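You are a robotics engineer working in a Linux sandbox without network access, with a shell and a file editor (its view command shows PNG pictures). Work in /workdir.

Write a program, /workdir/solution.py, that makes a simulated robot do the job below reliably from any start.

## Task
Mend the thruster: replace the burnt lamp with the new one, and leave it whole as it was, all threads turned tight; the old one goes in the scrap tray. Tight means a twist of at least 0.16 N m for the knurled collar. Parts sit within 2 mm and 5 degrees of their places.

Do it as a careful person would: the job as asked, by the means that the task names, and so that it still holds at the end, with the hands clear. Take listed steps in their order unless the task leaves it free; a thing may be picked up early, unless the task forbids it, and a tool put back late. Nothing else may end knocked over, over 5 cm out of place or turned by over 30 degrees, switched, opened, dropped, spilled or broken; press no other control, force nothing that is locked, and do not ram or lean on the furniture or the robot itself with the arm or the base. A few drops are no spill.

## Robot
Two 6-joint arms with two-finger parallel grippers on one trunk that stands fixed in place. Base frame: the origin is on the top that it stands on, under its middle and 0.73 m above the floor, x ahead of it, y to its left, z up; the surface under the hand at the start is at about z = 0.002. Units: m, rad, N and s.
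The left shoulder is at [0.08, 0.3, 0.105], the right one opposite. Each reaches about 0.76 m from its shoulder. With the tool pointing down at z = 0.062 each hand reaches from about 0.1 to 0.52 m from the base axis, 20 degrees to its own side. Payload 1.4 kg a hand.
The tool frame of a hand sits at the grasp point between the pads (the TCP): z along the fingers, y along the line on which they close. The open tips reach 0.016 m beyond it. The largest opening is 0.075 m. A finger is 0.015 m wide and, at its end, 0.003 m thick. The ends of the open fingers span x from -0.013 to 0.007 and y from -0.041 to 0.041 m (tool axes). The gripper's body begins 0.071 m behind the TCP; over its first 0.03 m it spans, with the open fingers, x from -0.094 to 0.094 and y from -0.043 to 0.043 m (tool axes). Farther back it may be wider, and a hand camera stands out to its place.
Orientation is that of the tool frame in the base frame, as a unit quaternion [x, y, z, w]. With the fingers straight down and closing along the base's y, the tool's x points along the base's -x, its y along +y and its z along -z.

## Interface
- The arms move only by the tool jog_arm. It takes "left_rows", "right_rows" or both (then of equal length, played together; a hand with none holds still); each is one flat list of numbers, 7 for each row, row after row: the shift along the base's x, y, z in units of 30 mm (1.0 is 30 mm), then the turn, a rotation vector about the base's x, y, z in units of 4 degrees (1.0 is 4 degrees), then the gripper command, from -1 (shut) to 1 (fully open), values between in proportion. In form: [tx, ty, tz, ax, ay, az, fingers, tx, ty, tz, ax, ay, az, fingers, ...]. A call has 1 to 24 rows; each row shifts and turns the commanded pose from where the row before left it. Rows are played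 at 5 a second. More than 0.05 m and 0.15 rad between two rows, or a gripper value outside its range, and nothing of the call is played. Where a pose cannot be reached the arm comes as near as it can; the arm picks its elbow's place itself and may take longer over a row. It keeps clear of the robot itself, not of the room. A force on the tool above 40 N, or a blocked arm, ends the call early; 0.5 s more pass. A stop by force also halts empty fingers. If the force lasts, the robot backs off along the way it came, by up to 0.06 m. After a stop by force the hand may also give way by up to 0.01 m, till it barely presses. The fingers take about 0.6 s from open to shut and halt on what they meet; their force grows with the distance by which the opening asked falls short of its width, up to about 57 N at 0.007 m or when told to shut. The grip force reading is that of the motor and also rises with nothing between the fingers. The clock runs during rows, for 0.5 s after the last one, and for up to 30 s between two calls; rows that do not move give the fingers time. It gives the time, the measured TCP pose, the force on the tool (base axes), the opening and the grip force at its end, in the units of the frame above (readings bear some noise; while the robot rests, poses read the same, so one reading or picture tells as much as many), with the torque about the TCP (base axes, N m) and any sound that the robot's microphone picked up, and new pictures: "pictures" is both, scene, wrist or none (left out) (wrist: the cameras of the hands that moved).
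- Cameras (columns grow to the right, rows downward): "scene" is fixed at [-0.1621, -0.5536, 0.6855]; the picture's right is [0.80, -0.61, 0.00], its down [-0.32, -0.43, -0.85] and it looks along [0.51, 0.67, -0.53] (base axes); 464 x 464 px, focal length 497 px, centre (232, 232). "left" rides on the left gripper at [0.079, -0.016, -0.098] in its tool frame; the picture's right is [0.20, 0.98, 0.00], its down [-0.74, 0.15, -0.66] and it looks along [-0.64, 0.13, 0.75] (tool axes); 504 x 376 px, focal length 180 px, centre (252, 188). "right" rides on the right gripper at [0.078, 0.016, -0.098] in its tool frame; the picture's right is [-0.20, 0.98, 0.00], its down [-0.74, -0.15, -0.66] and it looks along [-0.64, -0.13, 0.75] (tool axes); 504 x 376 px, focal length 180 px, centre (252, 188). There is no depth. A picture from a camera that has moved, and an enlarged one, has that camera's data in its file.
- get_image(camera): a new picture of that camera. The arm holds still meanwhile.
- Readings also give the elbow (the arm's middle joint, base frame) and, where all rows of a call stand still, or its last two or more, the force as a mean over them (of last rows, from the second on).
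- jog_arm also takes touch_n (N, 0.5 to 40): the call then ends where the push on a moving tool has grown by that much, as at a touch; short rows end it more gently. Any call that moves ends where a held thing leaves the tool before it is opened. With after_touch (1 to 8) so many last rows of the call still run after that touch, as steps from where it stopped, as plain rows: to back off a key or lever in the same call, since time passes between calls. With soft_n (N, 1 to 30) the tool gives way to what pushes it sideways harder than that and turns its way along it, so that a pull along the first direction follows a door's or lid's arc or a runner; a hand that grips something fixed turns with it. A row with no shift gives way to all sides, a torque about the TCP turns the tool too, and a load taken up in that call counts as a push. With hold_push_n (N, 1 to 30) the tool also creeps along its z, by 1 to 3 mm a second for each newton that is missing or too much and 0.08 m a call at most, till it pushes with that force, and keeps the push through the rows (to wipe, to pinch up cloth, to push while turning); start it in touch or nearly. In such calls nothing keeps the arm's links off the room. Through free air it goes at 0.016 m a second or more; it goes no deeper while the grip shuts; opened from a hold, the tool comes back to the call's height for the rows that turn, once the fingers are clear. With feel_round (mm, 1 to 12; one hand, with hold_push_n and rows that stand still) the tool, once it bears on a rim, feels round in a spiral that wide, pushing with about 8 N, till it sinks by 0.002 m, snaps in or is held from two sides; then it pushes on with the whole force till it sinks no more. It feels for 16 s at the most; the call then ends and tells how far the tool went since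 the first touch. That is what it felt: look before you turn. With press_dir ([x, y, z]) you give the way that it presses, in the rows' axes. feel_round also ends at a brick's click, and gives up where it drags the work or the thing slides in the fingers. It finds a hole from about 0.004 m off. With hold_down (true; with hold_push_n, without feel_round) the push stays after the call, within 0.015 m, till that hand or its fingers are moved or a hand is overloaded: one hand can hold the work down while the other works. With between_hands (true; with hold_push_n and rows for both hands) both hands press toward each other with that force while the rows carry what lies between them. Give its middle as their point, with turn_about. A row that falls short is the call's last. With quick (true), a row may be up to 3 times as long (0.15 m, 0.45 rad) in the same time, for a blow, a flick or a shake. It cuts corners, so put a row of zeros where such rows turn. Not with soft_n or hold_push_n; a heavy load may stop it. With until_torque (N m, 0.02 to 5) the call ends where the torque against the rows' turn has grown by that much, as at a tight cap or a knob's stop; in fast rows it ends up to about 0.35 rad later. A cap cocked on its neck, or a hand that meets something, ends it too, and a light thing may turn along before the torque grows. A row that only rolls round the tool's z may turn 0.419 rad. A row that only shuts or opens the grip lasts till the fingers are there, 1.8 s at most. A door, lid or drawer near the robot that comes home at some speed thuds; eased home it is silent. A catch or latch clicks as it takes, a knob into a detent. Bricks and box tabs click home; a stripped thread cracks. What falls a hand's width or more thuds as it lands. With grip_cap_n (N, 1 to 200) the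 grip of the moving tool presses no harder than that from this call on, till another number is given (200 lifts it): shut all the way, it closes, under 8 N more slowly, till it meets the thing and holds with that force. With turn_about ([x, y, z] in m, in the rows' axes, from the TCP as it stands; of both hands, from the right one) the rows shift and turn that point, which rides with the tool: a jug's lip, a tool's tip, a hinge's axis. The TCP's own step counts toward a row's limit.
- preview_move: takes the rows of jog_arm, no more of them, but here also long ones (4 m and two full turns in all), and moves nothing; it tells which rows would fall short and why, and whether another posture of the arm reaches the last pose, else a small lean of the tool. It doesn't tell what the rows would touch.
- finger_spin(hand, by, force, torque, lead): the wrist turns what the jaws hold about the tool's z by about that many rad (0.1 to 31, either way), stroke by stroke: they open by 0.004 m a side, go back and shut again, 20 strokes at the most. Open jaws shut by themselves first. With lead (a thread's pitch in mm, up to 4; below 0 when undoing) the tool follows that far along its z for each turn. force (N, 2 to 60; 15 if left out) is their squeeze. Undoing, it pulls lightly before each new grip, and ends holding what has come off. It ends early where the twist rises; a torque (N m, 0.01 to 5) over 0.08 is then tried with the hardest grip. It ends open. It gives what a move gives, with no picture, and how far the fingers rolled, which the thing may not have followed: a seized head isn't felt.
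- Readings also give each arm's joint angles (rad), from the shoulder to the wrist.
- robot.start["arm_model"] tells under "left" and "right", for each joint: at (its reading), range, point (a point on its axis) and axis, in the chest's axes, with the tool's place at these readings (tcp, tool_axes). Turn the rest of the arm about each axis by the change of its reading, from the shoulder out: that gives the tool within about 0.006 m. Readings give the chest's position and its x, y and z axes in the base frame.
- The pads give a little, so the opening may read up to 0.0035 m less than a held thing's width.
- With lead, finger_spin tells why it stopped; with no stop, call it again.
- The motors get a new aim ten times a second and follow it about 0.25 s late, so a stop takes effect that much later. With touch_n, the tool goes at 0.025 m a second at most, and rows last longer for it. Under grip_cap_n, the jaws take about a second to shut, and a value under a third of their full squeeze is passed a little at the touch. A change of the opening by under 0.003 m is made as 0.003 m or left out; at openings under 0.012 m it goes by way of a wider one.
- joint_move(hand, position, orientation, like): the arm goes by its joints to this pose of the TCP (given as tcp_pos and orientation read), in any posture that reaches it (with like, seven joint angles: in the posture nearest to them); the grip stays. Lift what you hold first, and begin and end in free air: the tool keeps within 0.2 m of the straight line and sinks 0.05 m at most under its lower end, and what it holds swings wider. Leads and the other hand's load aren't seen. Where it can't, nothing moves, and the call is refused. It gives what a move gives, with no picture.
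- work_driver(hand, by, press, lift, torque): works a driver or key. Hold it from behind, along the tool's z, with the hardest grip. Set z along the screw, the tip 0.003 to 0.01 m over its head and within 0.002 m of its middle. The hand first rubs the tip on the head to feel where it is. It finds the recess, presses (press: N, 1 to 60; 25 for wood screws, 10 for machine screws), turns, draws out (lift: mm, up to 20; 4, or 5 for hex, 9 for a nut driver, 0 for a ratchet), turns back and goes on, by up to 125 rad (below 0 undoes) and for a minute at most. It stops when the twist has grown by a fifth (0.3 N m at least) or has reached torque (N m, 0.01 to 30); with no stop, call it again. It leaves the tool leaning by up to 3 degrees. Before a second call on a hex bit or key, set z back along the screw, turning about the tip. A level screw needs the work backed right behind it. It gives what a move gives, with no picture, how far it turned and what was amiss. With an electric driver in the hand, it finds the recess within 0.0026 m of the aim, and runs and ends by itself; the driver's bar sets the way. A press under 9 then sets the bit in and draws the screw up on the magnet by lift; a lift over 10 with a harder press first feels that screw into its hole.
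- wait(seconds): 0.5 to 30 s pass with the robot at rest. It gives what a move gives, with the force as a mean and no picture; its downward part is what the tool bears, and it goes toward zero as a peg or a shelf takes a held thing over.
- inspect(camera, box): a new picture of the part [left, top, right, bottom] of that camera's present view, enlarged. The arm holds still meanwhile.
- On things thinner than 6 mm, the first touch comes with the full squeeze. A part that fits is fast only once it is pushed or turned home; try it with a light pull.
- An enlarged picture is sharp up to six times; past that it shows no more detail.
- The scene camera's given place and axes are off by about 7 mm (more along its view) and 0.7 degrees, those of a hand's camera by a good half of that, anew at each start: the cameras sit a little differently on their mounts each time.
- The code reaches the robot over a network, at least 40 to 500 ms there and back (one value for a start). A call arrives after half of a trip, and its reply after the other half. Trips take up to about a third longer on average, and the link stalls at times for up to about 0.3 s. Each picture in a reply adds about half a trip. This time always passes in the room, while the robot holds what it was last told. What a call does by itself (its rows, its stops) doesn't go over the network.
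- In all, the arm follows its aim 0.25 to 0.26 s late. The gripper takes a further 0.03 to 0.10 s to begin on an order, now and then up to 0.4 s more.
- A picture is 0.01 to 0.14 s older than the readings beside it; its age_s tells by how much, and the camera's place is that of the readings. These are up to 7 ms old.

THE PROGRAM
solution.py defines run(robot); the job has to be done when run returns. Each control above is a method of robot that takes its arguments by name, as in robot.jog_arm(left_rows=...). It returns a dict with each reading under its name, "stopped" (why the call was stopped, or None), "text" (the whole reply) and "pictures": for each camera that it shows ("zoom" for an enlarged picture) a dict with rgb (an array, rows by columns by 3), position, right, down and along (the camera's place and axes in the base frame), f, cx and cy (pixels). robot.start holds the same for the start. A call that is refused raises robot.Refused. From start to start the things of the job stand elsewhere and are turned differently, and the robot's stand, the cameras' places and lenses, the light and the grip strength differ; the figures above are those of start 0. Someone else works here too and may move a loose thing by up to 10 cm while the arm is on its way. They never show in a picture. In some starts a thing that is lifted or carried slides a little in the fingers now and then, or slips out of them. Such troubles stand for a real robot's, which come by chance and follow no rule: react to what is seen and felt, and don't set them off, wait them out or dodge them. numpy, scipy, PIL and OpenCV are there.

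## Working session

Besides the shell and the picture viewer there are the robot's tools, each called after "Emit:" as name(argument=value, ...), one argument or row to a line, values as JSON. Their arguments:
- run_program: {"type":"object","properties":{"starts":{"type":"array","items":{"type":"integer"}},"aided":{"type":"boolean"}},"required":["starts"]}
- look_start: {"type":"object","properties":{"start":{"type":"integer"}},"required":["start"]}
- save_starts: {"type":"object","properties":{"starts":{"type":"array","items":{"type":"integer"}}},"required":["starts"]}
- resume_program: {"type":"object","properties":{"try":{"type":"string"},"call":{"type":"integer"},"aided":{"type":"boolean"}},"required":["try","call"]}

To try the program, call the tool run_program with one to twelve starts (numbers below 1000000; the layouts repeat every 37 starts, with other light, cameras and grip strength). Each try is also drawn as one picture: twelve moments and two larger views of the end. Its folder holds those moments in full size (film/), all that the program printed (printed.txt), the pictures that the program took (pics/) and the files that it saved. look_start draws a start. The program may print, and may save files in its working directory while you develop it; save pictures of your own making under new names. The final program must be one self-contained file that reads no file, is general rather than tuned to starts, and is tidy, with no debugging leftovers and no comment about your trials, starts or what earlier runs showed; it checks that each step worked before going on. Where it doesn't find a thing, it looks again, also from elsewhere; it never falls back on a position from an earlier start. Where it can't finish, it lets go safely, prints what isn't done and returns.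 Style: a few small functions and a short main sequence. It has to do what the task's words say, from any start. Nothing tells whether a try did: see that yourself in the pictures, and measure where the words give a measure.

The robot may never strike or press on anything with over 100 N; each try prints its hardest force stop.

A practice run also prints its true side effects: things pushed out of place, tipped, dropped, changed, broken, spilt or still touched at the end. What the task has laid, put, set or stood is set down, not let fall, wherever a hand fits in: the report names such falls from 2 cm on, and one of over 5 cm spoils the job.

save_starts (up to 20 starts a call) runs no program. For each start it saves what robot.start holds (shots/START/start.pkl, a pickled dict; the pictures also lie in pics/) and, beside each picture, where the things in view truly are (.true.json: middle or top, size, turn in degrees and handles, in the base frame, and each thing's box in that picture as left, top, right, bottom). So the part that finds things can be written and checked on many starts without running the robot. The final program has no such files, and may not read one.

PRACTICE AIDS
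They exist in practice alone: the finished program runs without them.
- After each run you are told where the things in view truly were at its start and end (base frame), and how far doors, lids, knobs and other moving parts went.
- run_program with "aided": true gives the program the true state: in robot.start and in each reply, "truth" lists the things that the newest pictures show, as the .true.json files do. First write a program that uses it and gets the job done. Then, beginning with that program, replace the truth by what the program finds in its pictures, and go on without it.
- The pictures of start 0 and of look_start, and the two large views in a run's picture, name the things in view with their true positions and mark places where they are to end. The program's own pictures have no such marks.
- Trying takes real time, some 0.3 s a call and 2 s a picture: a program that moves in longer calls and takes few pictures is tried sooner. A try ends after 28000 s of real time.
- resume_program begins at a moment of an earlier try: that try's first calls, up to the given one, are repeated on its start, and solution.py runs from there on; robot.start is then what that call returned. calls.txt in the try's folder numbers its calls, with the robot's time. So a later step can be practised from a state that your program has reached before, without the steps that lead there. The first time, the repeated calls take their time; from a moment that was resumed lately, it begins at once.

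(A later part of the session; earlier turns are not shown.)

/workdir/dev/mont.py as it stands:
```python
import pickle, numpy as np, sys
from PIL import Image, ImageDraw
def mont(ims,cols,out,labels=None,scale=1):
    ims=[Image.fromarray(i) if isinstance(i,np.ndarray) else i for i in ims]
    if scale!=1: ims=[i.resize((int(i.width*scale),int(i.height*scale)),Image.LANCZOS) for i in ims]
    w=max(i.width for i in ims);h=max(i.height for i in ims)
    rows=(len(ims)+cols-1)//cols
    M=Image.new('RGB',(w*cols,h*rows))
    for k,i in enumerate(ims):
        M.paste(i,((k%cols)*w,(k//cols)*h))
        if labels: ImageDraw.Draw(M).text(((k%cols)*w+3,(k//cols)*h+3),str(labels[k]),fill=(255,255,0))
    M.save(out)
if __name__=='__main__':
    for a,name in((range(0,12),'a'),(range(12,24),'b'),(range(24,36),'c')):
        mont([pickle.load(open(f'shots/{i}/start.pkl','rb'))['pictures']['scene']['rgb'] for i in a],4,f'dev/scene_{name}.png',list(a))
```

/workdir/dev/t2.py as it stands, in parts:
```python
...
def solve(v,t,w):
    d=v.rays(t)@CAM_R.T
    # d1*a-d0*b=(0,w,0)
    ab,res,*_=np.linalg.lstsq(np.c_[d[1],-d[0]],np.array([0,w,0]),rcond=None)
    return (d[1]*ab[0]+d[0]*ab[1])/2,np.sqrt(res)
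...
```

View /workdir/dev/m.png

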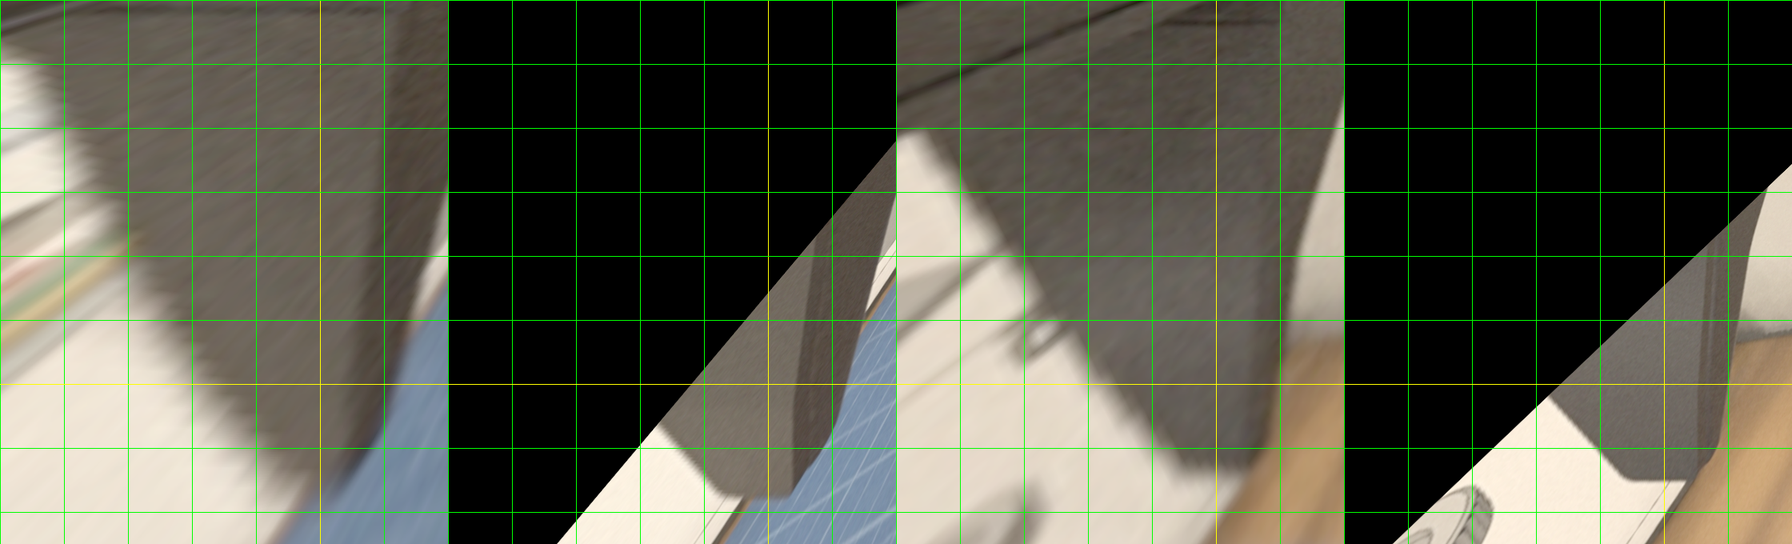

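```bash
cd /workdir; cat > dev/core.py <<'E'
import cv2
import numpy as np
from scipy.optimize import least_squares
from scipy.spatial.transform import Rotation as Rot

MAT_Z, CELL = 0.002, 0.01
CAMERA_AT = np.array([0.0786, -0.0164, -0.0975])
CAMERA_AXES = Rot.from_quat([-0.2722, -0.2212, 0.5913, 0.7262]).as_matrix()
TIP = np.array([0.005, 0.0015, 0.016])
UP = np.array([0.0, 0.0, 1.0])
OPEN = 0.075


class Trouble(Exception):
    pass


def turn(rotvec):
    return Rot.from_rotvec(rotvec).as_matrix()


def frame(place, axes):
    T = np.eye(4)
    T[:3, :3], T[:3, 3] = axes, place
    return T


def gap(a, b):
    return np.r_[b[:3, 3] - a[:3, 3], Rot.from_matrix(b[:3, :3] @ a[:3, :3].T).as_rotvec()]


def moved(T, step):
    step = np.r_[step, 0, 0, 0]
    return frame(T[:3, 3] + step[:3], turn(step[3:6]) @ T[:3, :3])


def blur(image, sigma):
    return cv2.GaussianBlur(np.asarray(image, np.float32), (0, 0), sigma)


class View:
    def __init__(self, picture, pose=None):
        self.rgb, self.f = picture["rgb"], picture["f"]
        self.centre = np.array([picture["cx"], picture["cy"]]) - 0.5
        if pose is None:
            pose = frame(picture["position"], np.array([picture[k] for k in ("right", "down", "along")]).T)
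        self.pose = pose

    def rays(self, uv):
        uv = (np.asarray(uv, float) - self.centre) / self.f
        return np.concatenate([uv, np.ones_like(uv[..., :1])], -1) @ self.pose[:3, :3].T

    def pixel(self, points):
        local = (np.asarray(points) - self.pose[:3, 3]) @ self.pose[:3, :3]
        return local[..., :2] / np.maximum(local[..., 2:], 1e-3) * self.f + self.centre

    def at_height(self, uv, z):
        rays = self.rays(uv)
        return self.pose[:3, 3] + rays * (z - self.pose[2, 3]) / rays[..., 2:]

    def sample(self, image, points):
        uv = self.pixel(points).astype(np.float32)
        return cv2.remap(image, uv[..., 0], uv[..., 1], cv2.INTER_LINEAR)


def mat_mask(rgb):
    r, g, b = np.moveaxis(blur(rgb, 1.5), -1, 0)
    return (b > 1.25 * r) & (b > 1.08 * g) & (g > 1.08 * r) & (b > 30)


def fit_to_grid(view, origin):
    """Refine the view's pose on the mat's ruling; origin is a crossing of two bold lines.
    Returns how far the bold lines lie from where origin puts them, or None without a sure fit."""
    mask = cv2.erode(mat_mask(view.rgb).astype(np.float32), np.ones((5, 5)))
    grey = np.log(view.rgb.sum(-1) + 30.0)
    lines = np.clip(grey - blur(grey * mask, view.f / 45) / (blur(mask, view.f / 45) + 1e-6), -0.15, 0.25)
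    lines = (lines * mask).astype(np.float32)
    ahead = (view.pose[:3, 3] + 0.3 * view.pose[2, 3] * view.pose[:3, 2])[:2]
    middle = origin + np.round((ahead - origin) / (5 * CELL)) * 5 * CELL
    ticks = np.arange(-240, 240) * CELL / 8
    offsets = np.meshgrid(ticks, ticks, indexing="ij")
    plane = np.dstack([offsets[0] + middle[0], offsets[1] + middle[1], 0 * offsets[0] + MAT_Z])
    k, nodes = 2 * np.pi / CELL, plane[4::8, 4::8]
    for stage in range(4):
        flat, seen = view.sample(lines, plane), view.sample(mask, plane)
        good = blur(seen, 6)[4::8, 4::8] > 0.6
        if good.sum() < 60:
            return None
        waves = np.dstack([(blur(flat * np.cos(k * a), 7) - 1j * blur(flat * np.sin(k * a), 7))[4::8, 4::8] * good
                           for a in offsets])

        def phase(step, where):
            eye, rays = view.pose[:3, 3] + step[:3], (nodes[where] - view.pose[:3, 3]) @ turn(step[3:]).T
            return k * (eye + rays * (MAT_Z - eye[2]) / rays[:, 2:] - nodes[where])[:, :2]

        if stage < 2:
            i, j = np.nonzero(good[:-1, :-1])
            near, far = (np.r_[i, i], np.r_[j, j]), (np.r_[i + 1, i], np.r_[j, j + 1])
            wave = waves[far] * waves[near].conj()
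            weight, first = np.abs(wave) ** 0.5, np.zeros(6)
            miss = lambda s: np.r_[(weight * (phase(s, far) - phase(s, near) - np.angle(wave))).ravel(), 100 * s[:2]]
        else:
            wave = waves[good]
            mean = np.angle(wave.sum(0))
            weight, first = np.abs(wave), np.r_[mean / k, 0, 0, 0, 0]
            miss = lambda s: (weight * (phase(s, good) - mean - np.angle(wave / np.exp(1j * mean)))).ravel()
        weight = np.minimum(weight / (np.percentile(weight, 70) + 1e-9), 1)
        view.pose = moved(view.pose, least_squares(miss, first, loss="cauchy", f_scale=0.05 if stage < 2 else 0.15,
                                                   x_scale=[0.2] * 3 + [1] * 3).x)
    view.quality = (np.abs(wave.sum(0)) / np.abs(wave).sum(0)).min(), good.sum()
    if view.quality[0] < 0.9:
        return None
    bold = [(flat.sum(a)[::8].reshape(-1, 5).sum(0) / (seen.sum(a)[::8].reshape(-1, 5).sum(0) + 1)).argmax()
            for a in (1, 0)]
    return ((np.array(bold) + 2) % 5 - 2) * CELL


class Arm:
    def __init__(self, model, chest):
        joints = [i for i, axis in enumerate(model["axis"]) if any(axis)]
        self.axes = [np.array(model["axis"][i]) / np.linalg.norm(model["axis"][i]) for i in joints]
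        self.points = np.array(model["point"])[joints] + chest
        self.home, self.range = np.array(model["at"])[joints], np.array(model["range"])[joints]
        self.tool = frame(np.array(model["tcp"]) + chest, Rot.from_matrix(np.array(model["tool_axes"]).T).as_matrix())

    def chain(self, q):
        T, links = np.eye(4), []
        for axis, point, angle in zip(self.axes, self.points, q - self.home):
            links.append((T[:3, :3] @ axis, T[:3, :3] @ point + T[:3, 3]))
            R = turn(axis * angle)
            T = T @ frame(point - R @ point, R)
        T = T @ self.tool
        return T, np.array([np.r_[np.cross(axis, T[:3, 3] - point), axis] for axis, point in links]).T

    def pose(self, q):
        return self.chain(q)[0]

    def joints(self, pose, q):
        for _ in range(30):
            T, jacobian = self.chain(q)
            step = np.linalg.solve(jacobian, gap(T, pose))
            q = q + step * min(1, 0.4 / (np.abs(step).max() + 1e-12))
            if np.abs(step).max() < 1e-4:
                break
        return q


class Hand:
    def __init__(self, robot):
        self.robot = robot
        self.arm = Arm(robot.start["arm_model"]["left"], np.array(robot.start["chest position"]))
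        self.shoulder = self.arm.points[0, :2]
        self.q, self.bias, self.jaws = self.arm.home, np.zeros(6), 1.0
        self.mount = frame(CAMERA_AT, CAMERA_AXES)
        self.origin = None
        self.read(robot.start)
        self.aim = self.q

    def read(self, reply):
        self.reply = reply
        pose = frame(reply["left_tcp_pos"], Rot.from_quat(reply["left_orientation"]).as_matrix())
        self.q = self.arm.joints(pose, self.q)
        self.width = reply["left_width"]

    @property
    def pose(self):
        return self.arm.pose(self.q + self.bias)

    @property
    def goal(self):
        return self.arm.pose(self.aim + self.bias)

    def stance(self, place, lean, spin=0.0, point=(0, 0, 0)):
        out = np.asarray(place)[:2] - self.shoulder
        axes = turn(UP * (np.arctan2(out[1], out[0]) + spin)) @ turn([0, np.pi - lean, 0])
        return frame(place - axes @ point, axes)

    def follow(self, poses, rest=0, **options):
        for first in range(0, len(poses), 20):
            rows, last = [], self.arm.pose(self.aim)
            for pose in poses[first:first + 20]:
                self.aim = self.arm.joints(pose, self.aim + self.bias) - self.bias
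                read = self.arm.pose(self.aim)
                step, last = gap(last, read), read
                rows += [*step[:3] / 0.03, *np.degrees(step[3:]) / 4, self.jaws]
            rows += [0, 0, 0, 0, 0, 0, self.jaws] * rest
            self.read(self.robot.jog_arm(left_rows=[float(x) for x in rows], pictures="none", **options))
            if self.reply["stopped"] or "out of reach" in self.reply["text"]:
                self.aim = self.q
                return False
        return True

    def move(self, pose, pace=0.025, **options):
        start = self.goal
        step = gap(start, pose)
        n = int(max(np.linalg.norm(step[:3]) / pace, np.linalg.norm(step[3:]) / 0.12)) + 1
        return self.follow([moved(start, step * (i + 1) / n) for i in range(n)], **options)

    def settle(self, pose, within=0.0005, tries=5):
        for _ in range(tries):
            miss = gap(self.pose, pose)
            if np.linalg.norm(miss[:3]) < within and np.linalg.norm(miss[3:]) < 0.012:
                return
            self.follow([moved(self.goal, 0.8 * miss)])

    def grip(self, width, **options):
        self.jaws = 2 * width / OPEN - 1
        self.follow([self.goal], rest=3, **options)

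    def picture(self, box=None):
        reply = self.robot.inspect(camera="left", box=box) if box else self.robot.get_image(camera="left")
        return reply["pictures"]["zoom" if box else "left"]

    def look(self):
        view = View(self.picture(), self.pose @ self.mount)
        expected = view.pose[:2, 3]
        off = fit_to_grid(view, np.zeros(2) if self.origin is None else self.origin)
        if off is None:
            view.pose, view.sure = self.pose @ self.mount, False
            return view
        if self.origin is None:
            self.origin = off
        else:
            view.pose[:2, 3] -= off
        view.sure = True
        self.bias = self.arm.joints(view.pose @ np.linalg.inv(self.mount), self.q + self.bias) - self.q
        return view

    def zoom(self, point, times):
        pose = self.pose @ self.mount
        local = (np.asarray(point) - pose[:3, 3]) @ pose[:3, :3]
        size = np.array([504, 376])
        half = size / 2 / times
        middle = np.clip(local[:2] / local[2] * 180.3 + size / 2, half, size - half)
        return View(self.picture([int(round(x)) for x in np.r_[middle - half, middle + half]]), pose)

    def calibrate(self):
        view = self.zoom((self.pose @ [*TIP, 1])[:3], 2.8)
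        view.pose = frame(CAMERA_AT, CAMERA_AXES)
        r, g, b = np.moveaxis(blur(view.rgb, 0.7), -1, 0)
        dark = ((b - r) / (b + r + 1) < 0.17) & (r < 95)
        rows, columns = np.indices(dark.shape)
        half, rays = np.array([0, self.width / 2 + TIP[1], 0]), []
        for side in (-1, 1):
            u, v = view.pixel(TIP * [1, 0, 1] + side * half)
            near = dark & (abs(columns - u) < 50) & (abs(rows - v - 15) < 65)
            _, labels, stats, _ = cv2.connectedComponentsWithStats(near.astype(np.uint8))
            ys, xs = np.nonzero(labels == 1 + stats[1:, 4].argmax())
            rays.append(view.rays([xs[ys <= ys.min() + 2].mean(), ys.min() - 0.5]))
        depth, miss = np.linalg.lstsq(np.c_[-rays[0], rays[1]], 2 * half, rcond=None)[:2]
        eye = TIP * [1, 0, 1] - depth @ rays / 2
        print("mount", (eye - CAMERA_AT) * 1e3, np.sqrt(miss) * 1e3)
        self.mount = frame(eye, CAMERA_AXES)
E
cat > dev/dbg.py <<'E'
"""dev-only: logging wrapper, truth access, resume state"""
import sys, pickle, numpy as np, time, copy
np.set_printoptions(precision=4,suppress=True,linewidth=220)
class Spy:
    def __init__(s,robot):
        s.robot=robot; s.start=robot.start; s.Refused=robot.Refused; s.n=0; s.truth=robot.start.get('truth'); s.hand=None; s.verbose=False; s.states={}
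    def __getattr__(s,name):
        def call(**kw):
            if s.hand is not None and s.n: s.states[s.n]=s.last_state()
            r=getattr(s.robot,name)(**kw); s.n+=1
            if r.get('truth'): s.truth=r['truth']
            ex=[l for l in r['text'].split('\n') if l and not l.startswith(('t:','left_','right_','chest','left joints allow','right joints allow','head pan','truth')) and 'times; it has' not in l]
            if ex or r['stopped']: print(f'   [{s.n}] {name}:',r['stopped'] or '',*ex)
            return r
        return call
    def last_state(s):
        return {k:copy.deepcopy(v) for k,v in s.hand.__dict__.items() if k not in('robot','reply')}
    def thing(s,name):
        for t in s.truth or []:
            if t['name']==name: return t
    def tell(s,*names):
        return ' '.join(f"{t['name'].split()[-1]}{t['centre']}y{t['yaw']:.0f}t{t['tilt']}" for t in s.truth or [] if 'centre' in t and any(n in t['name'] for n in names))
    def show(s,tag,*names):
        h=s.hand; r=h.reply
        from core import gap
        lag=gap(h.goal,h.pose)
        print(f"[{s.n}] {tag:9s} t{r['t']} p{np.round(h.pose[:3,3]*1e3,1)} lag{np.round(lag[:3]*1e3,1)}{np.round(np.degrees(lag[3:]),1)} F{r['left_force']} T{r['left_ft_torque']} w{r['left_width']} ff{r['left_finger_force']}",s.tell(*names))
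    def save(s,**extra):
        pickle.dump(dict(state=s.last_state(),n=s.n,**extra),open('state.pkl','wb'))
def restore(cls,robot,path):
    d=pickle.load(open(path,'rb')); h=cls.__new__(cls); h.__dict__.update(d['state']); h.robot=robot; h.read(robot.start); robot.hand=h; robot.n=d['n']
    return h,d
E
cat > solution.py <<'E'
import sys; sys.path.insert(0,'/workdir/dev')
from core import *
from dbg import *
rad=np.radians
def run(robot):
    robot=Spy(robot); h=Hand(robot); robot.hand=h
    h.origin=np.array([0.03,0.02])
    p=h.pose[:3,3]
    h.move(h.stance(np.r_[p[:2],0.205],rad(20)))
    h.move(h.stance(np.array([0.24,0.24,0.205]),rad(15)))
    v=h.look(); print(v.quality,np.degrees(h.bias))
    h.calibrate()
    v=h.look(); print(v.quality,np.degrees(h.bias))
    c=np.array(robot.thing('knurled collar')['centre'])
    L=rad(15); PAD=np.array([0,0,0.016])
    T=h.stance(np.r_[c[:2],0.165],L,point=PAD)
    h.move(T); v=h.look(); print(v.quality,np.degrees(h.bias)); h.settle(T); robot.show('above')
    v=h.zoom(c+[0,0,0.01],4)
    print('collar top px',v.pixel(c+[0,0,0.008]))
    T=h.stance(np.r_[c[:2],0.109],L,point=PAD)
    h.move(T,0.012); v=h.look(); print(v.quality,np.degrees(h.bias)); h.settle(T); robot.show('at')
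    v=h.zoom(c+[0,0,0.01],3)
    robot.save()
    S=rad(40)
    def arc(a,b,z,**kw):
        n=int(abs(b-a)/0.12)+1
        return h.follow([h.stance(np.r_[c[:2],z],L,a+(b-a)*(i+1)/n,PAD) for i in range(n)],**kw)
    arc(0,-S,0.109); v=h.look(); print(v.quality,np.degrees(h.bias)); robot.show('back','collar','body')
    h.grip(0,grip_cap_n=25); robot.show('grip','collar','body')
    a=-S
    for i in range(8):
        arc(a,a+rad(10),0.109); a+=rad(10); 
        robot.get_image(camera='scene')
        robot.show('turn','collar','body')
    v=h.look(); print(v.quality,np.degrees(h.bias))
E
```

```text
(no output)
```

Emit:
run_program(
  starts=[0],
  aided=true,
)

```text
start 0: the program ran to its end; ended at 39 s after 34 calls; force stops 0; side effects: ep collar is still touched; picture: runs/007_start0/film.png
truly, at the start (base frame, m): thruster body middle [0.353, 0.081, 0.058], turned -97.0 degrees; lamp middle [0.339, -0.018, 0.012], turned 142.0 degrees; thruster dome middle [0.353, 0.081, 0.132], turned -97.0 degrees; knurled collar middle [0.353, 0.081, 0.114], turned -97.0 degrees; scrap top [0.3, 0.283, 0.006], turned -90.0 degrees; landing leg middle [0.441, -0.263, 0.044], turned 180.0 degrees; landing leg middle [0.441, -0.219, 0.044], turned -180.0 degrees; white fuel tank middle [0.34, -0.262, 0.024], turned -90.0 degrees; orange fuel tank middle [0.34, -0.202, 0.024], turned -90.0 degrees; scrap tray middle [0.3, 0.283, 0.013], turned -90.0 degrees; landing leg middle [0.441, -0.175, 0.044], turned -180.0 degrees; moon base middle [0.37, -0.412, 0.037], turned -90.0 degrees; orange fuel tank middle [0.27, -0.262, 0.024], turned -90.0 degrees; landing leg middle [0.441, -0.131, 0.044], turned -180.0 degrees; leaflet middle [0.64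, 0.198, 0.133], turned -89.0 degrees; leaflet middle [0.644, -0.442, 0.133], turned -90.0 degrees
truly, at the end (base frame, m): thruster body middle [0.353, 0.081, 0.058], turned -97.0 degrees; lamp middle [0.339, -0.018, 0.012], turned 142.0 degrees; thruster dome middle [0.352, 0.081, 0.132], turned -97.0 degrees; knurled collar middle [0.353, 0.081, 0.115], turned -17.0 degrees; scrap top [0.3, 0.283, 0.006], turned -90.0 degrees; landing leg middle [0.441, -0.263, 0.044], turned 180.0 degrees; landing leg middle [0.441, -0.219, 0.044], turned -180.0 degrees; white fuel tank middle [0.34, -0.262, 0.024], turned -90.0 degrees; orange fuel tank middle [0.34, -0.202, 0.024], turned -90.0 degrees; landing leg middle [0.441, -0.175, 0.044], turned -180.0 degrees; moon base middle [0.37, -0.412, 0.037], turned -90.0 degrees; orange fuel tank middle [0.27, -0.262, 0.024], turned -90.0 degrees; landing leg middle [0.441, -0.131, 0.044], turned -180.0 degrees; scrap tray middle [0.3, 0.283, 0.013], turned -90.0 degrees; leaflet middle [0.644, -0.442, 0.133], turned -90.0 degrees; leaflet middle [0.64, 0.198, 0.133], turned -89.0 degrees
 0.1 -0.4][0.2 0.4 0. ] F[0.1, -1.6, 0.3] T[-0.01, 0.01, -0.02] w0.0751 ff0.1 
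   [16] get_image:  taken
(np.float32(0.98965234), np.int64(376)) [ 0.8219 -5.1434  6.1103 -5.143  -1.1062 -0.9411]
[16] back      t19.4 p[356.   88.7 124.9] lag[-0.5  0.2  0.5][ 0.1 -0.3  0.2] F[-0.8, -1.1, 0.0] T[0.02, 0.01, 0.02] w0.0751 ff0.0 body[0.353, 0.081, 0.058]y-97t0 collar[0.353, 0.081, 0.114]y-97t0
[17] grip      t23.1 p[349.4  88.4 124.1] lag[-7.1 -0.1 -0.3][-0.1  1.7 -0.1] F[-3.0, 0.2, -0.7] T[-0.01, -0.28, -0.04] w0.0544 ff21.1 body[0.353, 0.081, 0.058]y-97t0 collar[0.353, 0.081, 0.114]y-97t0
   [19] get_image:  taken
[19] turn      t24.4 p[347.9  87.  123.8] lag[-3.4  2.2 -0.7][ 0.1  0.9 -1.4] F[0.7, 0.4, 0.7] T[-0.14, 0.18, -0.22] w0.0544 ff20.9 body[0.353, 0.081, 0.058]y-97t0 collar[0.353, 0.081, 0.114]y-89t0
   [21] get_image:  taken
[21] turn      t26.3 p[347.7  86.8 123.8] lag[-3.   2.3 -0.6][-0.   0.7 -1. ] F[1.9, 1.0, 1.6] T[-0.14, 0.25, -0.12] w0.0544 ff20.9 body[0.353, 0.081, 0.058]y-97t0 collar[0.353, 0.081, 0.114]y-79t0
   [23] get_image:  taken
[23] turn      t28.2 p[347.9  86.7 123.6] lag[-2.3  2.7 -0.9][ 0.2  1.  -0.2] F[-0.1, 2.0, -0.8] T[-0.14, 0.07, -0.05] w0.0544 ff21.2 body[0.353, 0.081, 0.058]y-97t0 collar[0.353, 0.081, 0.114]y-68t0
   [25] get_image:  taken
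[25] turn      t30.1 p[347.7  86.1 124.1] lag[-2.   2.6 -0.4][-0.   0.9 -0.2] F[2.2, 0.9, 1.2] T[-0.14, 0.2, -0.04] w0.0544 ff21.4 body[0.353, 0.081, 0.058]y-97t0 collar[0.353, 0.081, 0.114]y-58t0
   [27] get_image:  taken
[27] turn      t32.0 p[347.8  85.8 123.9] lag[-1.5  3.  -0.5][ 0.   1.  -0.1] F[-0.9, 3.2, 0.4] T[-0.27, 0.12, -0.05] w0.0544 ff21.6 body[0.353, 0.081, 0.058]y-97t0 collar[0.353, 0.081, 0.114]y-47t0
   [29] get_image:  taken
[29] turn      t33.9 p[348.   85.4 123.9] lag[-1.   3.2 -0.6][ 0.1  0.8 -0.2] F[-0.2, 2.4, -0.6] T[-0.33, 0.03, 0.01] w0.0544 ff21.7 body[0.353, 0.081, 0.058]y-97t0 collar[0.353, 0.081, 0.114]y-38t0
   [31] get_image:  taken
[31] turn      t35.8 p[348.2  85.2 124. ] lag[-0.7  3.7 -0.4][0.  0.8 0.1] F[-1.7, 3.6, 0.3] T[-0.39, -0.03, -0.03] w0.0544 ff21.0 body[0.353, 0.081, 0.058]y-97t0 collar[0.353, 0.081, 0.114]y-27t0
   [33] get_image:  taken
[33] turn      t37.7 p[348.2  85.3 123.9] lag[-0.6  4.5 -0.5][0.  0.4 0. ] F[0.1, 2.9, 0.7] T[-0.42, 0.04, -0.08] w0.0544 ff21.6 body[0.353, 0.081, 0.058]y-97t0 collar[0.353, 0.081, 0.115]y-17t0
   [34] get_image:  taken
(np.float32(0.97180223), np.int64(539)) [ 2.601  -4.1803  4.7398 -4.0819 -0.6531  0.9322]
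```

```bash
cd /workdir; head -30 runs/007_start0/printed.txt; cat > dev/pm.py <<'E'
import sys,glob; sys.path.insert(0,'/workdir/dev')
from mont import *
# pm.py run pattern start end cols scale
run=glob.glob(f'/workdir/runs/{sys.argv[1]}*')[0]
f=[x for x in sorted(glob.glob(f'{run}/pics/*.png')) if any(k in x.split('/')[-1] for k in sys.argv[2].split(','))]
f=eval('f['+sys.argv[3]+']')
mont([Image.open(x) for x in f],int(sys.argv[4]),'/workdir/dev/m.png',[x.split('/')[-1] for x in f],float(sys.argv[5]))
E
python3 dev/pm.py 007 left,zoom 1: 3 1
```

```text
   [3] get_image:  taken
(np.float32(0.96730375), np.int64(797)) [ 1.013  -2.4201  1.3554 -3.256  -1.1155 -0.6705]
mount [-12.6693   5.4929   7.2476] [6.9606]
   [5] get_image:  taken
(np.float32(0.9716882), np.int64(820)) [ 2.6328 -5.0929  2.2279 -1.5021 -0.624   0.8423]
   [7] get_image:  taken
(np.float32(0.98657763), np.int64(474)) [ 1.7088 -5.4414  6.5479 -5.1398 -0.6649  0.0281]
[9] above     t12.2 p[350.1  83.6 180.4] lag[0.3 1.8 0.5][-0.1 -0.1 -0.1] F[-0.6, 0.6, -0.4] T[0.0, -0.03, -0.02] w0.0751 ff0.0 
collar top px [252.3349 181.784 ]
   [12] get_image:  taken
(np.float32(0.9894926), np.int64(428)) [ 1.7601 -5.1616  6.0964 -4.8955 -0.7138  0.1421]
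[13] at        t16.7 p[349.7  83.4 124.4] lag[-0.4  0.1 -0.4][0.2 0.4 0. ] F[0.1, -1.6, 0.3] T[-0.01, 0.01, -0.02] w0.0751 ff0.1 
   [16] get_image:  taken
(np.float32(0.98965234), np.int64(376)) [ 0.8219 -5.1434  6.1103 -5.143  -1.1062 -0.9411]
[16] back      t19.4 p[356.   88.7 124.9] lag[-0.5  0.2  0.5][ 0.1 -0.3  0.2] F[-0.8, -1.1, 0.0] T[0.02, 0.01, 0.02] w0.0751 ff0.0 body[0.353, 0.081, 0.058]y-97t0 collar[0.353, 0.081, 0.114]y-97t0
[17] grip      t23.1 p[349.4  88.4 124.1] lag[-7.1 -0.1 -0.3][-0.1  1.7 -0.1] F[-3.0, 0.2, -0.7] T[-0.01, -0.28, -0.04] w0.0544 ff21.1 body[0.353, 0.081, 0.058]y-97t0 collar[0.353, 0.081, 0.114]y-97t0
   [19] get_image:  taken
[19] turn      t24.4 p[347.9  87.  123.8] lag[-3.4  2.2 -0.7][ 0.1  0.9 -1.4] F[0.7, 0.4, 0.7] T[-0.14, 0.18, -0.22] w0.0544 ff20.9 body[0.353, 0.081, 0.058]y-97t0 collar[0.353, 0.081, 0.114]y-89t0
   [21] get_image:  taken
[21] turn      t26.3 p[347.7  86.8 123.8] lag[-3.   2.3 -0.6][-0.   0.7 -1. ] F[1.9, 1.0, 1.6] T[-0.14, 0.25, -0.12] w0.0544 ff20.9 body[0.353, 0.081, 0.058]y-97t0 collar[0.353, 0.081, 0.114]y-79t0
   [23] get_image:  taken
[23] turn      t28.2 p[347.9  86.7 123.6] lag[-2.3  2.7 -0.9][ 0.2  1.  -0.2] F[-0.1, 2.0, -0.8] T[-0.14, 0.07, -0.05] w0.0544 ff21.2 body[0.353, 0.081, 0.058]y-97t0 collar[0.353, 0.081, 0.114]y-68t0
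   [25] get_image:  taken
[25] turn      t30.1 p[347.7  86.1 124.1] lag[-2.   2.6 -0.4][-0.   0.9 -0.2] F[2.2, 0.9, 1.2] T[-0.14, 0.2, -0.04] w0.0544 ff21.4 body[0.353, 0.081, 0.058]y-97t0 collar[0.353, 0.081, 0.114]y-58t0
   [27] get_image:  taken
[27] turn      t32.0 p[347.8  85.8 123.9] lag[-1.5  3.  -0.5][ 0.   1.  -0.1] F[-0.9, 3.2, 0.4] T[-0.27, 0.12, -0.05] w0.0544 ff21.6 body[0.353, 0.081, 0.058]y-97t0 collar[0.353, 0.081, 0.114]y-47t0
   [29] get_image:  taken
[29] turn      t33.9 p[348.   85.4 123.9] lag[-1.   3.2 -0.6][ 0.1  0.8 -0.2] F[-0.2, 2.4, -0.6] T[-0.33, 0.03, 0.01] w0.0544 ff21.7 body[0.353, 0.081, 0.058]y-97t0 collar[0.353, 0.081, 0.114]y-38t0
   [31] get_image:  taken
[31] turn      t35.8 p[348.2  85.2 124. ] lag[-0.7  3.7 -0.4][0.  0.8 0.1] F[-1.7, 3.6, 0.3] T[-0.39, -0.03, -0.03] w0.0544 ff21.0 body[0.353, 0.081, 0.058]y-97t0 collar[0.353, 0.081, 0.114]y-27t0
```

View /workdir/dev/m.png

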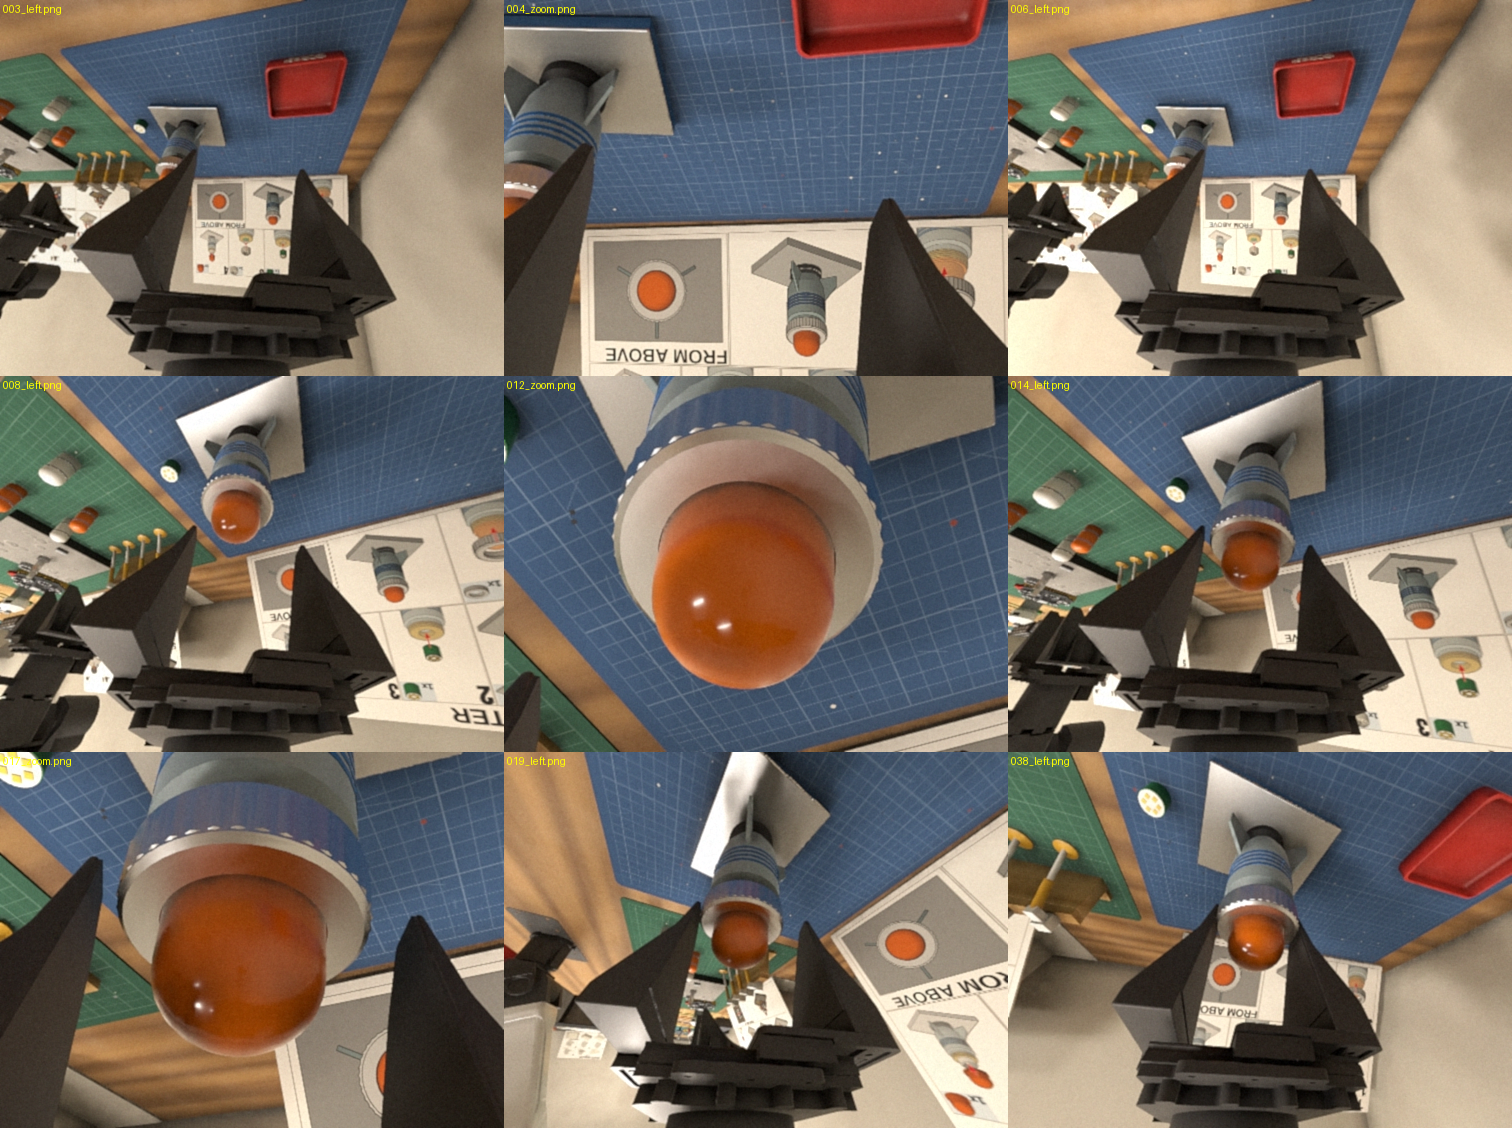

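```bash
cd /workdir; sed -i "s/and 'times; it has' not in l/and 'times; it has' not in l and l!='taken'/" dev/dbg.py
cat > solution.py <<'E'
import sys; sys.path.insert(0,'/workdir/dev')
from core import *
from dbg import *
rad=np.radians
def run(robot):
    robot=Spy(robot); h=Hand(robot); robot.hand=h
    h.origin=np.array([0.03,0.02])
    p=h.pose[:3,3]
    h.move(h.stance(np.array([0.38,0.25,0.11]),rad(0)))
    v=h.look(); print(v.quality,np.degrees(h.bias))
    h.calibrate()
    h.move(h.stance(np.array([0.36,0.25,0.205]),rad(20)))
    v=h.look(); print(v.quality,np.degrees(h.bias))
    c=np.array(robot.thing('knurled collar')['centre'])
    L=rad(15); PAD=np.array([0,0,0.016])
    T=h.stance(np.r_[c[:2],0.165],L,point=PAD)
    h.move(T); v=h.look(); print(v.quality,np.degrees(h.bias)); h.settle(T); robot.show('above')
    T=h.stance(np.r_[c[:2],0.109],L,point=PAD)
    h.move(T,0.012); v=h.look(); print(v.quality,np.degrees(h.bias)); h.settle(T); robot.show('at')
    S=rad(45)
    def arc(a,b,z,z2,**kw):
        n=int(abs(b-a)/0.13)+1
        return h.follow([h.stance(np.r_[c[:2],z+(z2-z)*(i+1)/n],L,a+(b-a)*(i+1)/n,PAD) for i in range(n)],**kw)
    z=0.109; a=0
    for k in range(10):
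        arc(a,-S,z,z); robot.show('back','collar','body')
        h.grip(0,grip_cap_n=25); robot.show('grip')
        arc(-S,S,z,z+0.0005); a=S; robot.show('turn','collar','dome')
        z+=0.0005
        h.move(h.stance(np.r_[c[:2],z+0.006],L,S,PAD),0.005); robot.get_image(camera='scene'); robot.show('pull','collar','dome')
        if robot.thing('knurled collar')['centre'][2]>z+0.005+0.003: break
        h.move(h.stance(np.r_[c[:2],z],L,S,PAD),0.005)
        h.grip(0.068)
    v=h.look(); print(v.quality,np.degrees(h.bias))
    robot.save(c=c,z=z)
E
```

```text
(no output)
```

Emit:
run_program(
  starts=[0],
  aided=true,
)

```text
start 0: the program ran to its end; ended at 171 s after 90 calls; force stops 0; side effects: none; picture: runs/008_start0/film.png
truly, at the start (base frame, m): thruster body middle [0.353, 0.081, 0.058], turned -97.0 degrees; lamp middle [0.339, -0.018, 0.012], turned 142.0 degrees; thruster dome middle [0.353, 0.081, 0.132], turned -97.0 degrees; knurled collar middle [0.353, 0.081, 0.114], turned -97.0 degrees; scrap top [0.3, 0.283, 0.006], turned -90.0 degrees; landing leg middle [0.441, -0.263, 0.044], turned 180.0 degrees; landing leg middle [0.441, -0.219, 0.044], turned -180.0 degrees; white fuel tank middle [0.34, -0.262, 0.024], turned -90.0 degrees; orange fuel tank middle [0.34, -0.202, 0.024], turned -90.0 degrees; scrap tray middle [0.3, 0.283, 0.013], turned -90.0 degrees; landing leg middle [0.441, -0.175, 0.044], turned -180.0 degrees; moon base middle [0.37, -0.412, 0.037], turned -90.0 degrees; orange fuel tank middle [0.27, -0.262, 0.024], turned -90.0 degrees; landing leg middle [0.441, -0.131, 0.044], turned -180.0 degrees; leaflet middle [0.64, 0.198, 0.133], turned -89.0 degrees; leaflet middle [0.644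, -0.442, 0.133], turned -90.0 degrees
truly, at the end (base frame, m): thruster body middle [0.353, 0.081, 0.058], turned -97.0 degrees; lamp middle [0.339, -0.018, 0.012], turned 142.0 degrees; thruster dome middle [0.353, 0.08, 0.132], turned -99.0 degrees; knurled collar middle [0.353, 0.081, 0.119], turned 87.0 degrees; scrap top [0.3, 0.283, 0.006], turned -90.0 degrees; landing leg middle [0.441, -0.263, 0.044], turned 180.0 degrees; landing leg middle [0.441, -0.219, 0.044], turned -180.0 degrees; white fuel tank middle [0.34, -0.262, 0.024], turned -90.0 degrees; orange fuel tank middle [0.34, -0.202, 0.024], turned -90.0 degrees; landing leg middle [0.441, -0.175, 0.044], turned -180.0 degrees; moon base middle [0.37, -0.412, 0.037], turned -90.0 degrees; orange fuel tank middle [0.27, -0.262, 0.024], turned -90.0 degrees; landing leg middle [0.441, -0.131, 0.044], turned -180.0 degrees; scrap tray middle [0.3, 0.283, 0.013], turned -90.0 degrees; leaflet middle [0.644, -0.442, 0.133], turned -90.0 degrees; leaflet middle [0.64, 0.198, 0.133], turned -89.0 degrees
.08, 0.132]y-97t1 collar[0.353, 0.08, 0.118]y177t1
[66] pull      t122.3 p[347.   83.2 129.2] lag[-1.9  2.8 -4.7][0.2 1.  0.1] F[-2.4, 2.6, -4.5] T[-0.3, -0.09, -0.01] w0.0536 ff21.1 dome[0.352, 0.08, 0.132]y-97t1 collar[0.352, 0.079, 0.118]y177t1
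[69] back      t129.6 p[350.8  85.1 129.3] lag[-1.7 -0.   1.3][ 0.2 -0.   0.2] F[-0.4, 0.4, -0.6] T[0.0, 0.0, 0.0] w0.0677 ff0.1 body[0.353, 0.081, 0.058]y-97t0 collar[0.353, 0.081, 0.118]y177t0
[70] grip      t132.1 p[344.9  85.3 128.3] lag[-7.5  0.3  0.3][0.2 1.5 0. ] F[-1.0, -1.0, 0.0] T[-0.02, -0.01, 0.03] w0.0536 ff22.2 
[71] turn      t135.6 p[346.6  83.3 129.2] lag[-2.3  2.9  0.7][0.  0.8 0.2] F[1.6, 1.7, -0.7] T[-0.43, 0.0, -0.01] w0.0536 ff22.3 dome[0.352, 0.08, 0.132]y-97t0 collar[0.353, 0.08, 0.119]y-93t1
[73] pull      t136.9 p[346.7  83.1 129.7] lag[-2.2  2.7 -4.8][0.2 1.2 0.1] F[-1.7, 1.3, -3.3] T[-0.31, -0.12, -0.04] w0.0536 ff21.5 dome[0.352, 0.08, 0.132]y-98t1 collar[0.353, 0.08, 0.119]y-93t1
[76] back      t144.2 p[350.8  83.9 130. ] lag[-1.6 -1.2  1.5][-0.1  0.1  0.4] F[0.0, 0.0, 0.5] T[0.03, -0.05, 0.0] w0.0677 ff0.6 body[0.353, 0.081, 0.058]y-97t0 collar[0.353, 0.081, 0.118]y-93t0
[77] grip      t146.8 p[345.   85.1 129.6] lag[-7.4  0.   1.2][-0.1  1.6 -0.1] F[0.7, -0.9, 1.5] T[-0.02, 0.24, 0.0] w0.0536 ff20.9 
[78] turn      t150.5 p[346.4  82.9 130.2] lag[-2.5  2.5  1.2][-0.   0.7  0. ] F[-1.9, 3.4, -0.3] T[-0.4, -0.03, -0.05] w0.0536 ff21.5 dome[0.353, 0.08, 0.132]y-99t1 collar[0.353, 0.08, 0.119]y-3t1
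[80] pull      t151.8 p[346.5  82.9 130.7] lag[-2.4  2.5 -4.2][0.1 1.1 0.1] F[-1.0, 2.6, -4.1] T[-0.28, -0.07, -0.02] w0.0536 ff21.0 dome[0.353, 0.08, 0.132]y-99t1 collar[0.353, 0.079, 0.119]y-3t1
[83] back      t159.1 p[351.2  84.1 130.4] lag[-1.2 -1.   1.4][ 0.1 -0.   0.1] F[-1.0, 1.0, -0.1] T[0.0, -0.03, -0.04] w0.0677 ff0.2 body[0.353, 0.081, 0.058]y-97t0 collar[0.353, 0.081, 0.119]y-3t0
[84] grip      t161.6 p[345.   84.5 129.6] lag[-7.4 -0.6  0.7][0.  1.5 0.2] F[-0.8, 0.4, 0.6] T[-0.05, 0.01, -0.02] w0.0536 ff21.0 
[85] turn      t165.2 p[347.4  83.5 130.2] lag[-1.5  3.1  0.8][0.2 0.7 0.1] F[1.3, 3.2, 0.6] T[-0.49, 0.04, -0.05] w0.0536 ff21.1 dome[0.353, 0.081, 0.132]y-99t0 collar[0.353, 0.08, 0.119]y87t0
[87] pull      t166.6 p[347.5  83.2 130.6] lag[-1.4  2.8 -4.9][0.3 1.1 0.1] F[-0.3, 2.6, -3.3] T[-0.34, -0.08, -0.04] w0.0536 ff20.7 dome[0.352, 0.08, 0.132]y-99t0 collar[0.353, 0.08, 0.12]y87t1
(np.float32(0.98331237), np.int64(505)) [ 2.579  -5.2409  6.1521 -4.5159 -0.7623  1.0264]
```

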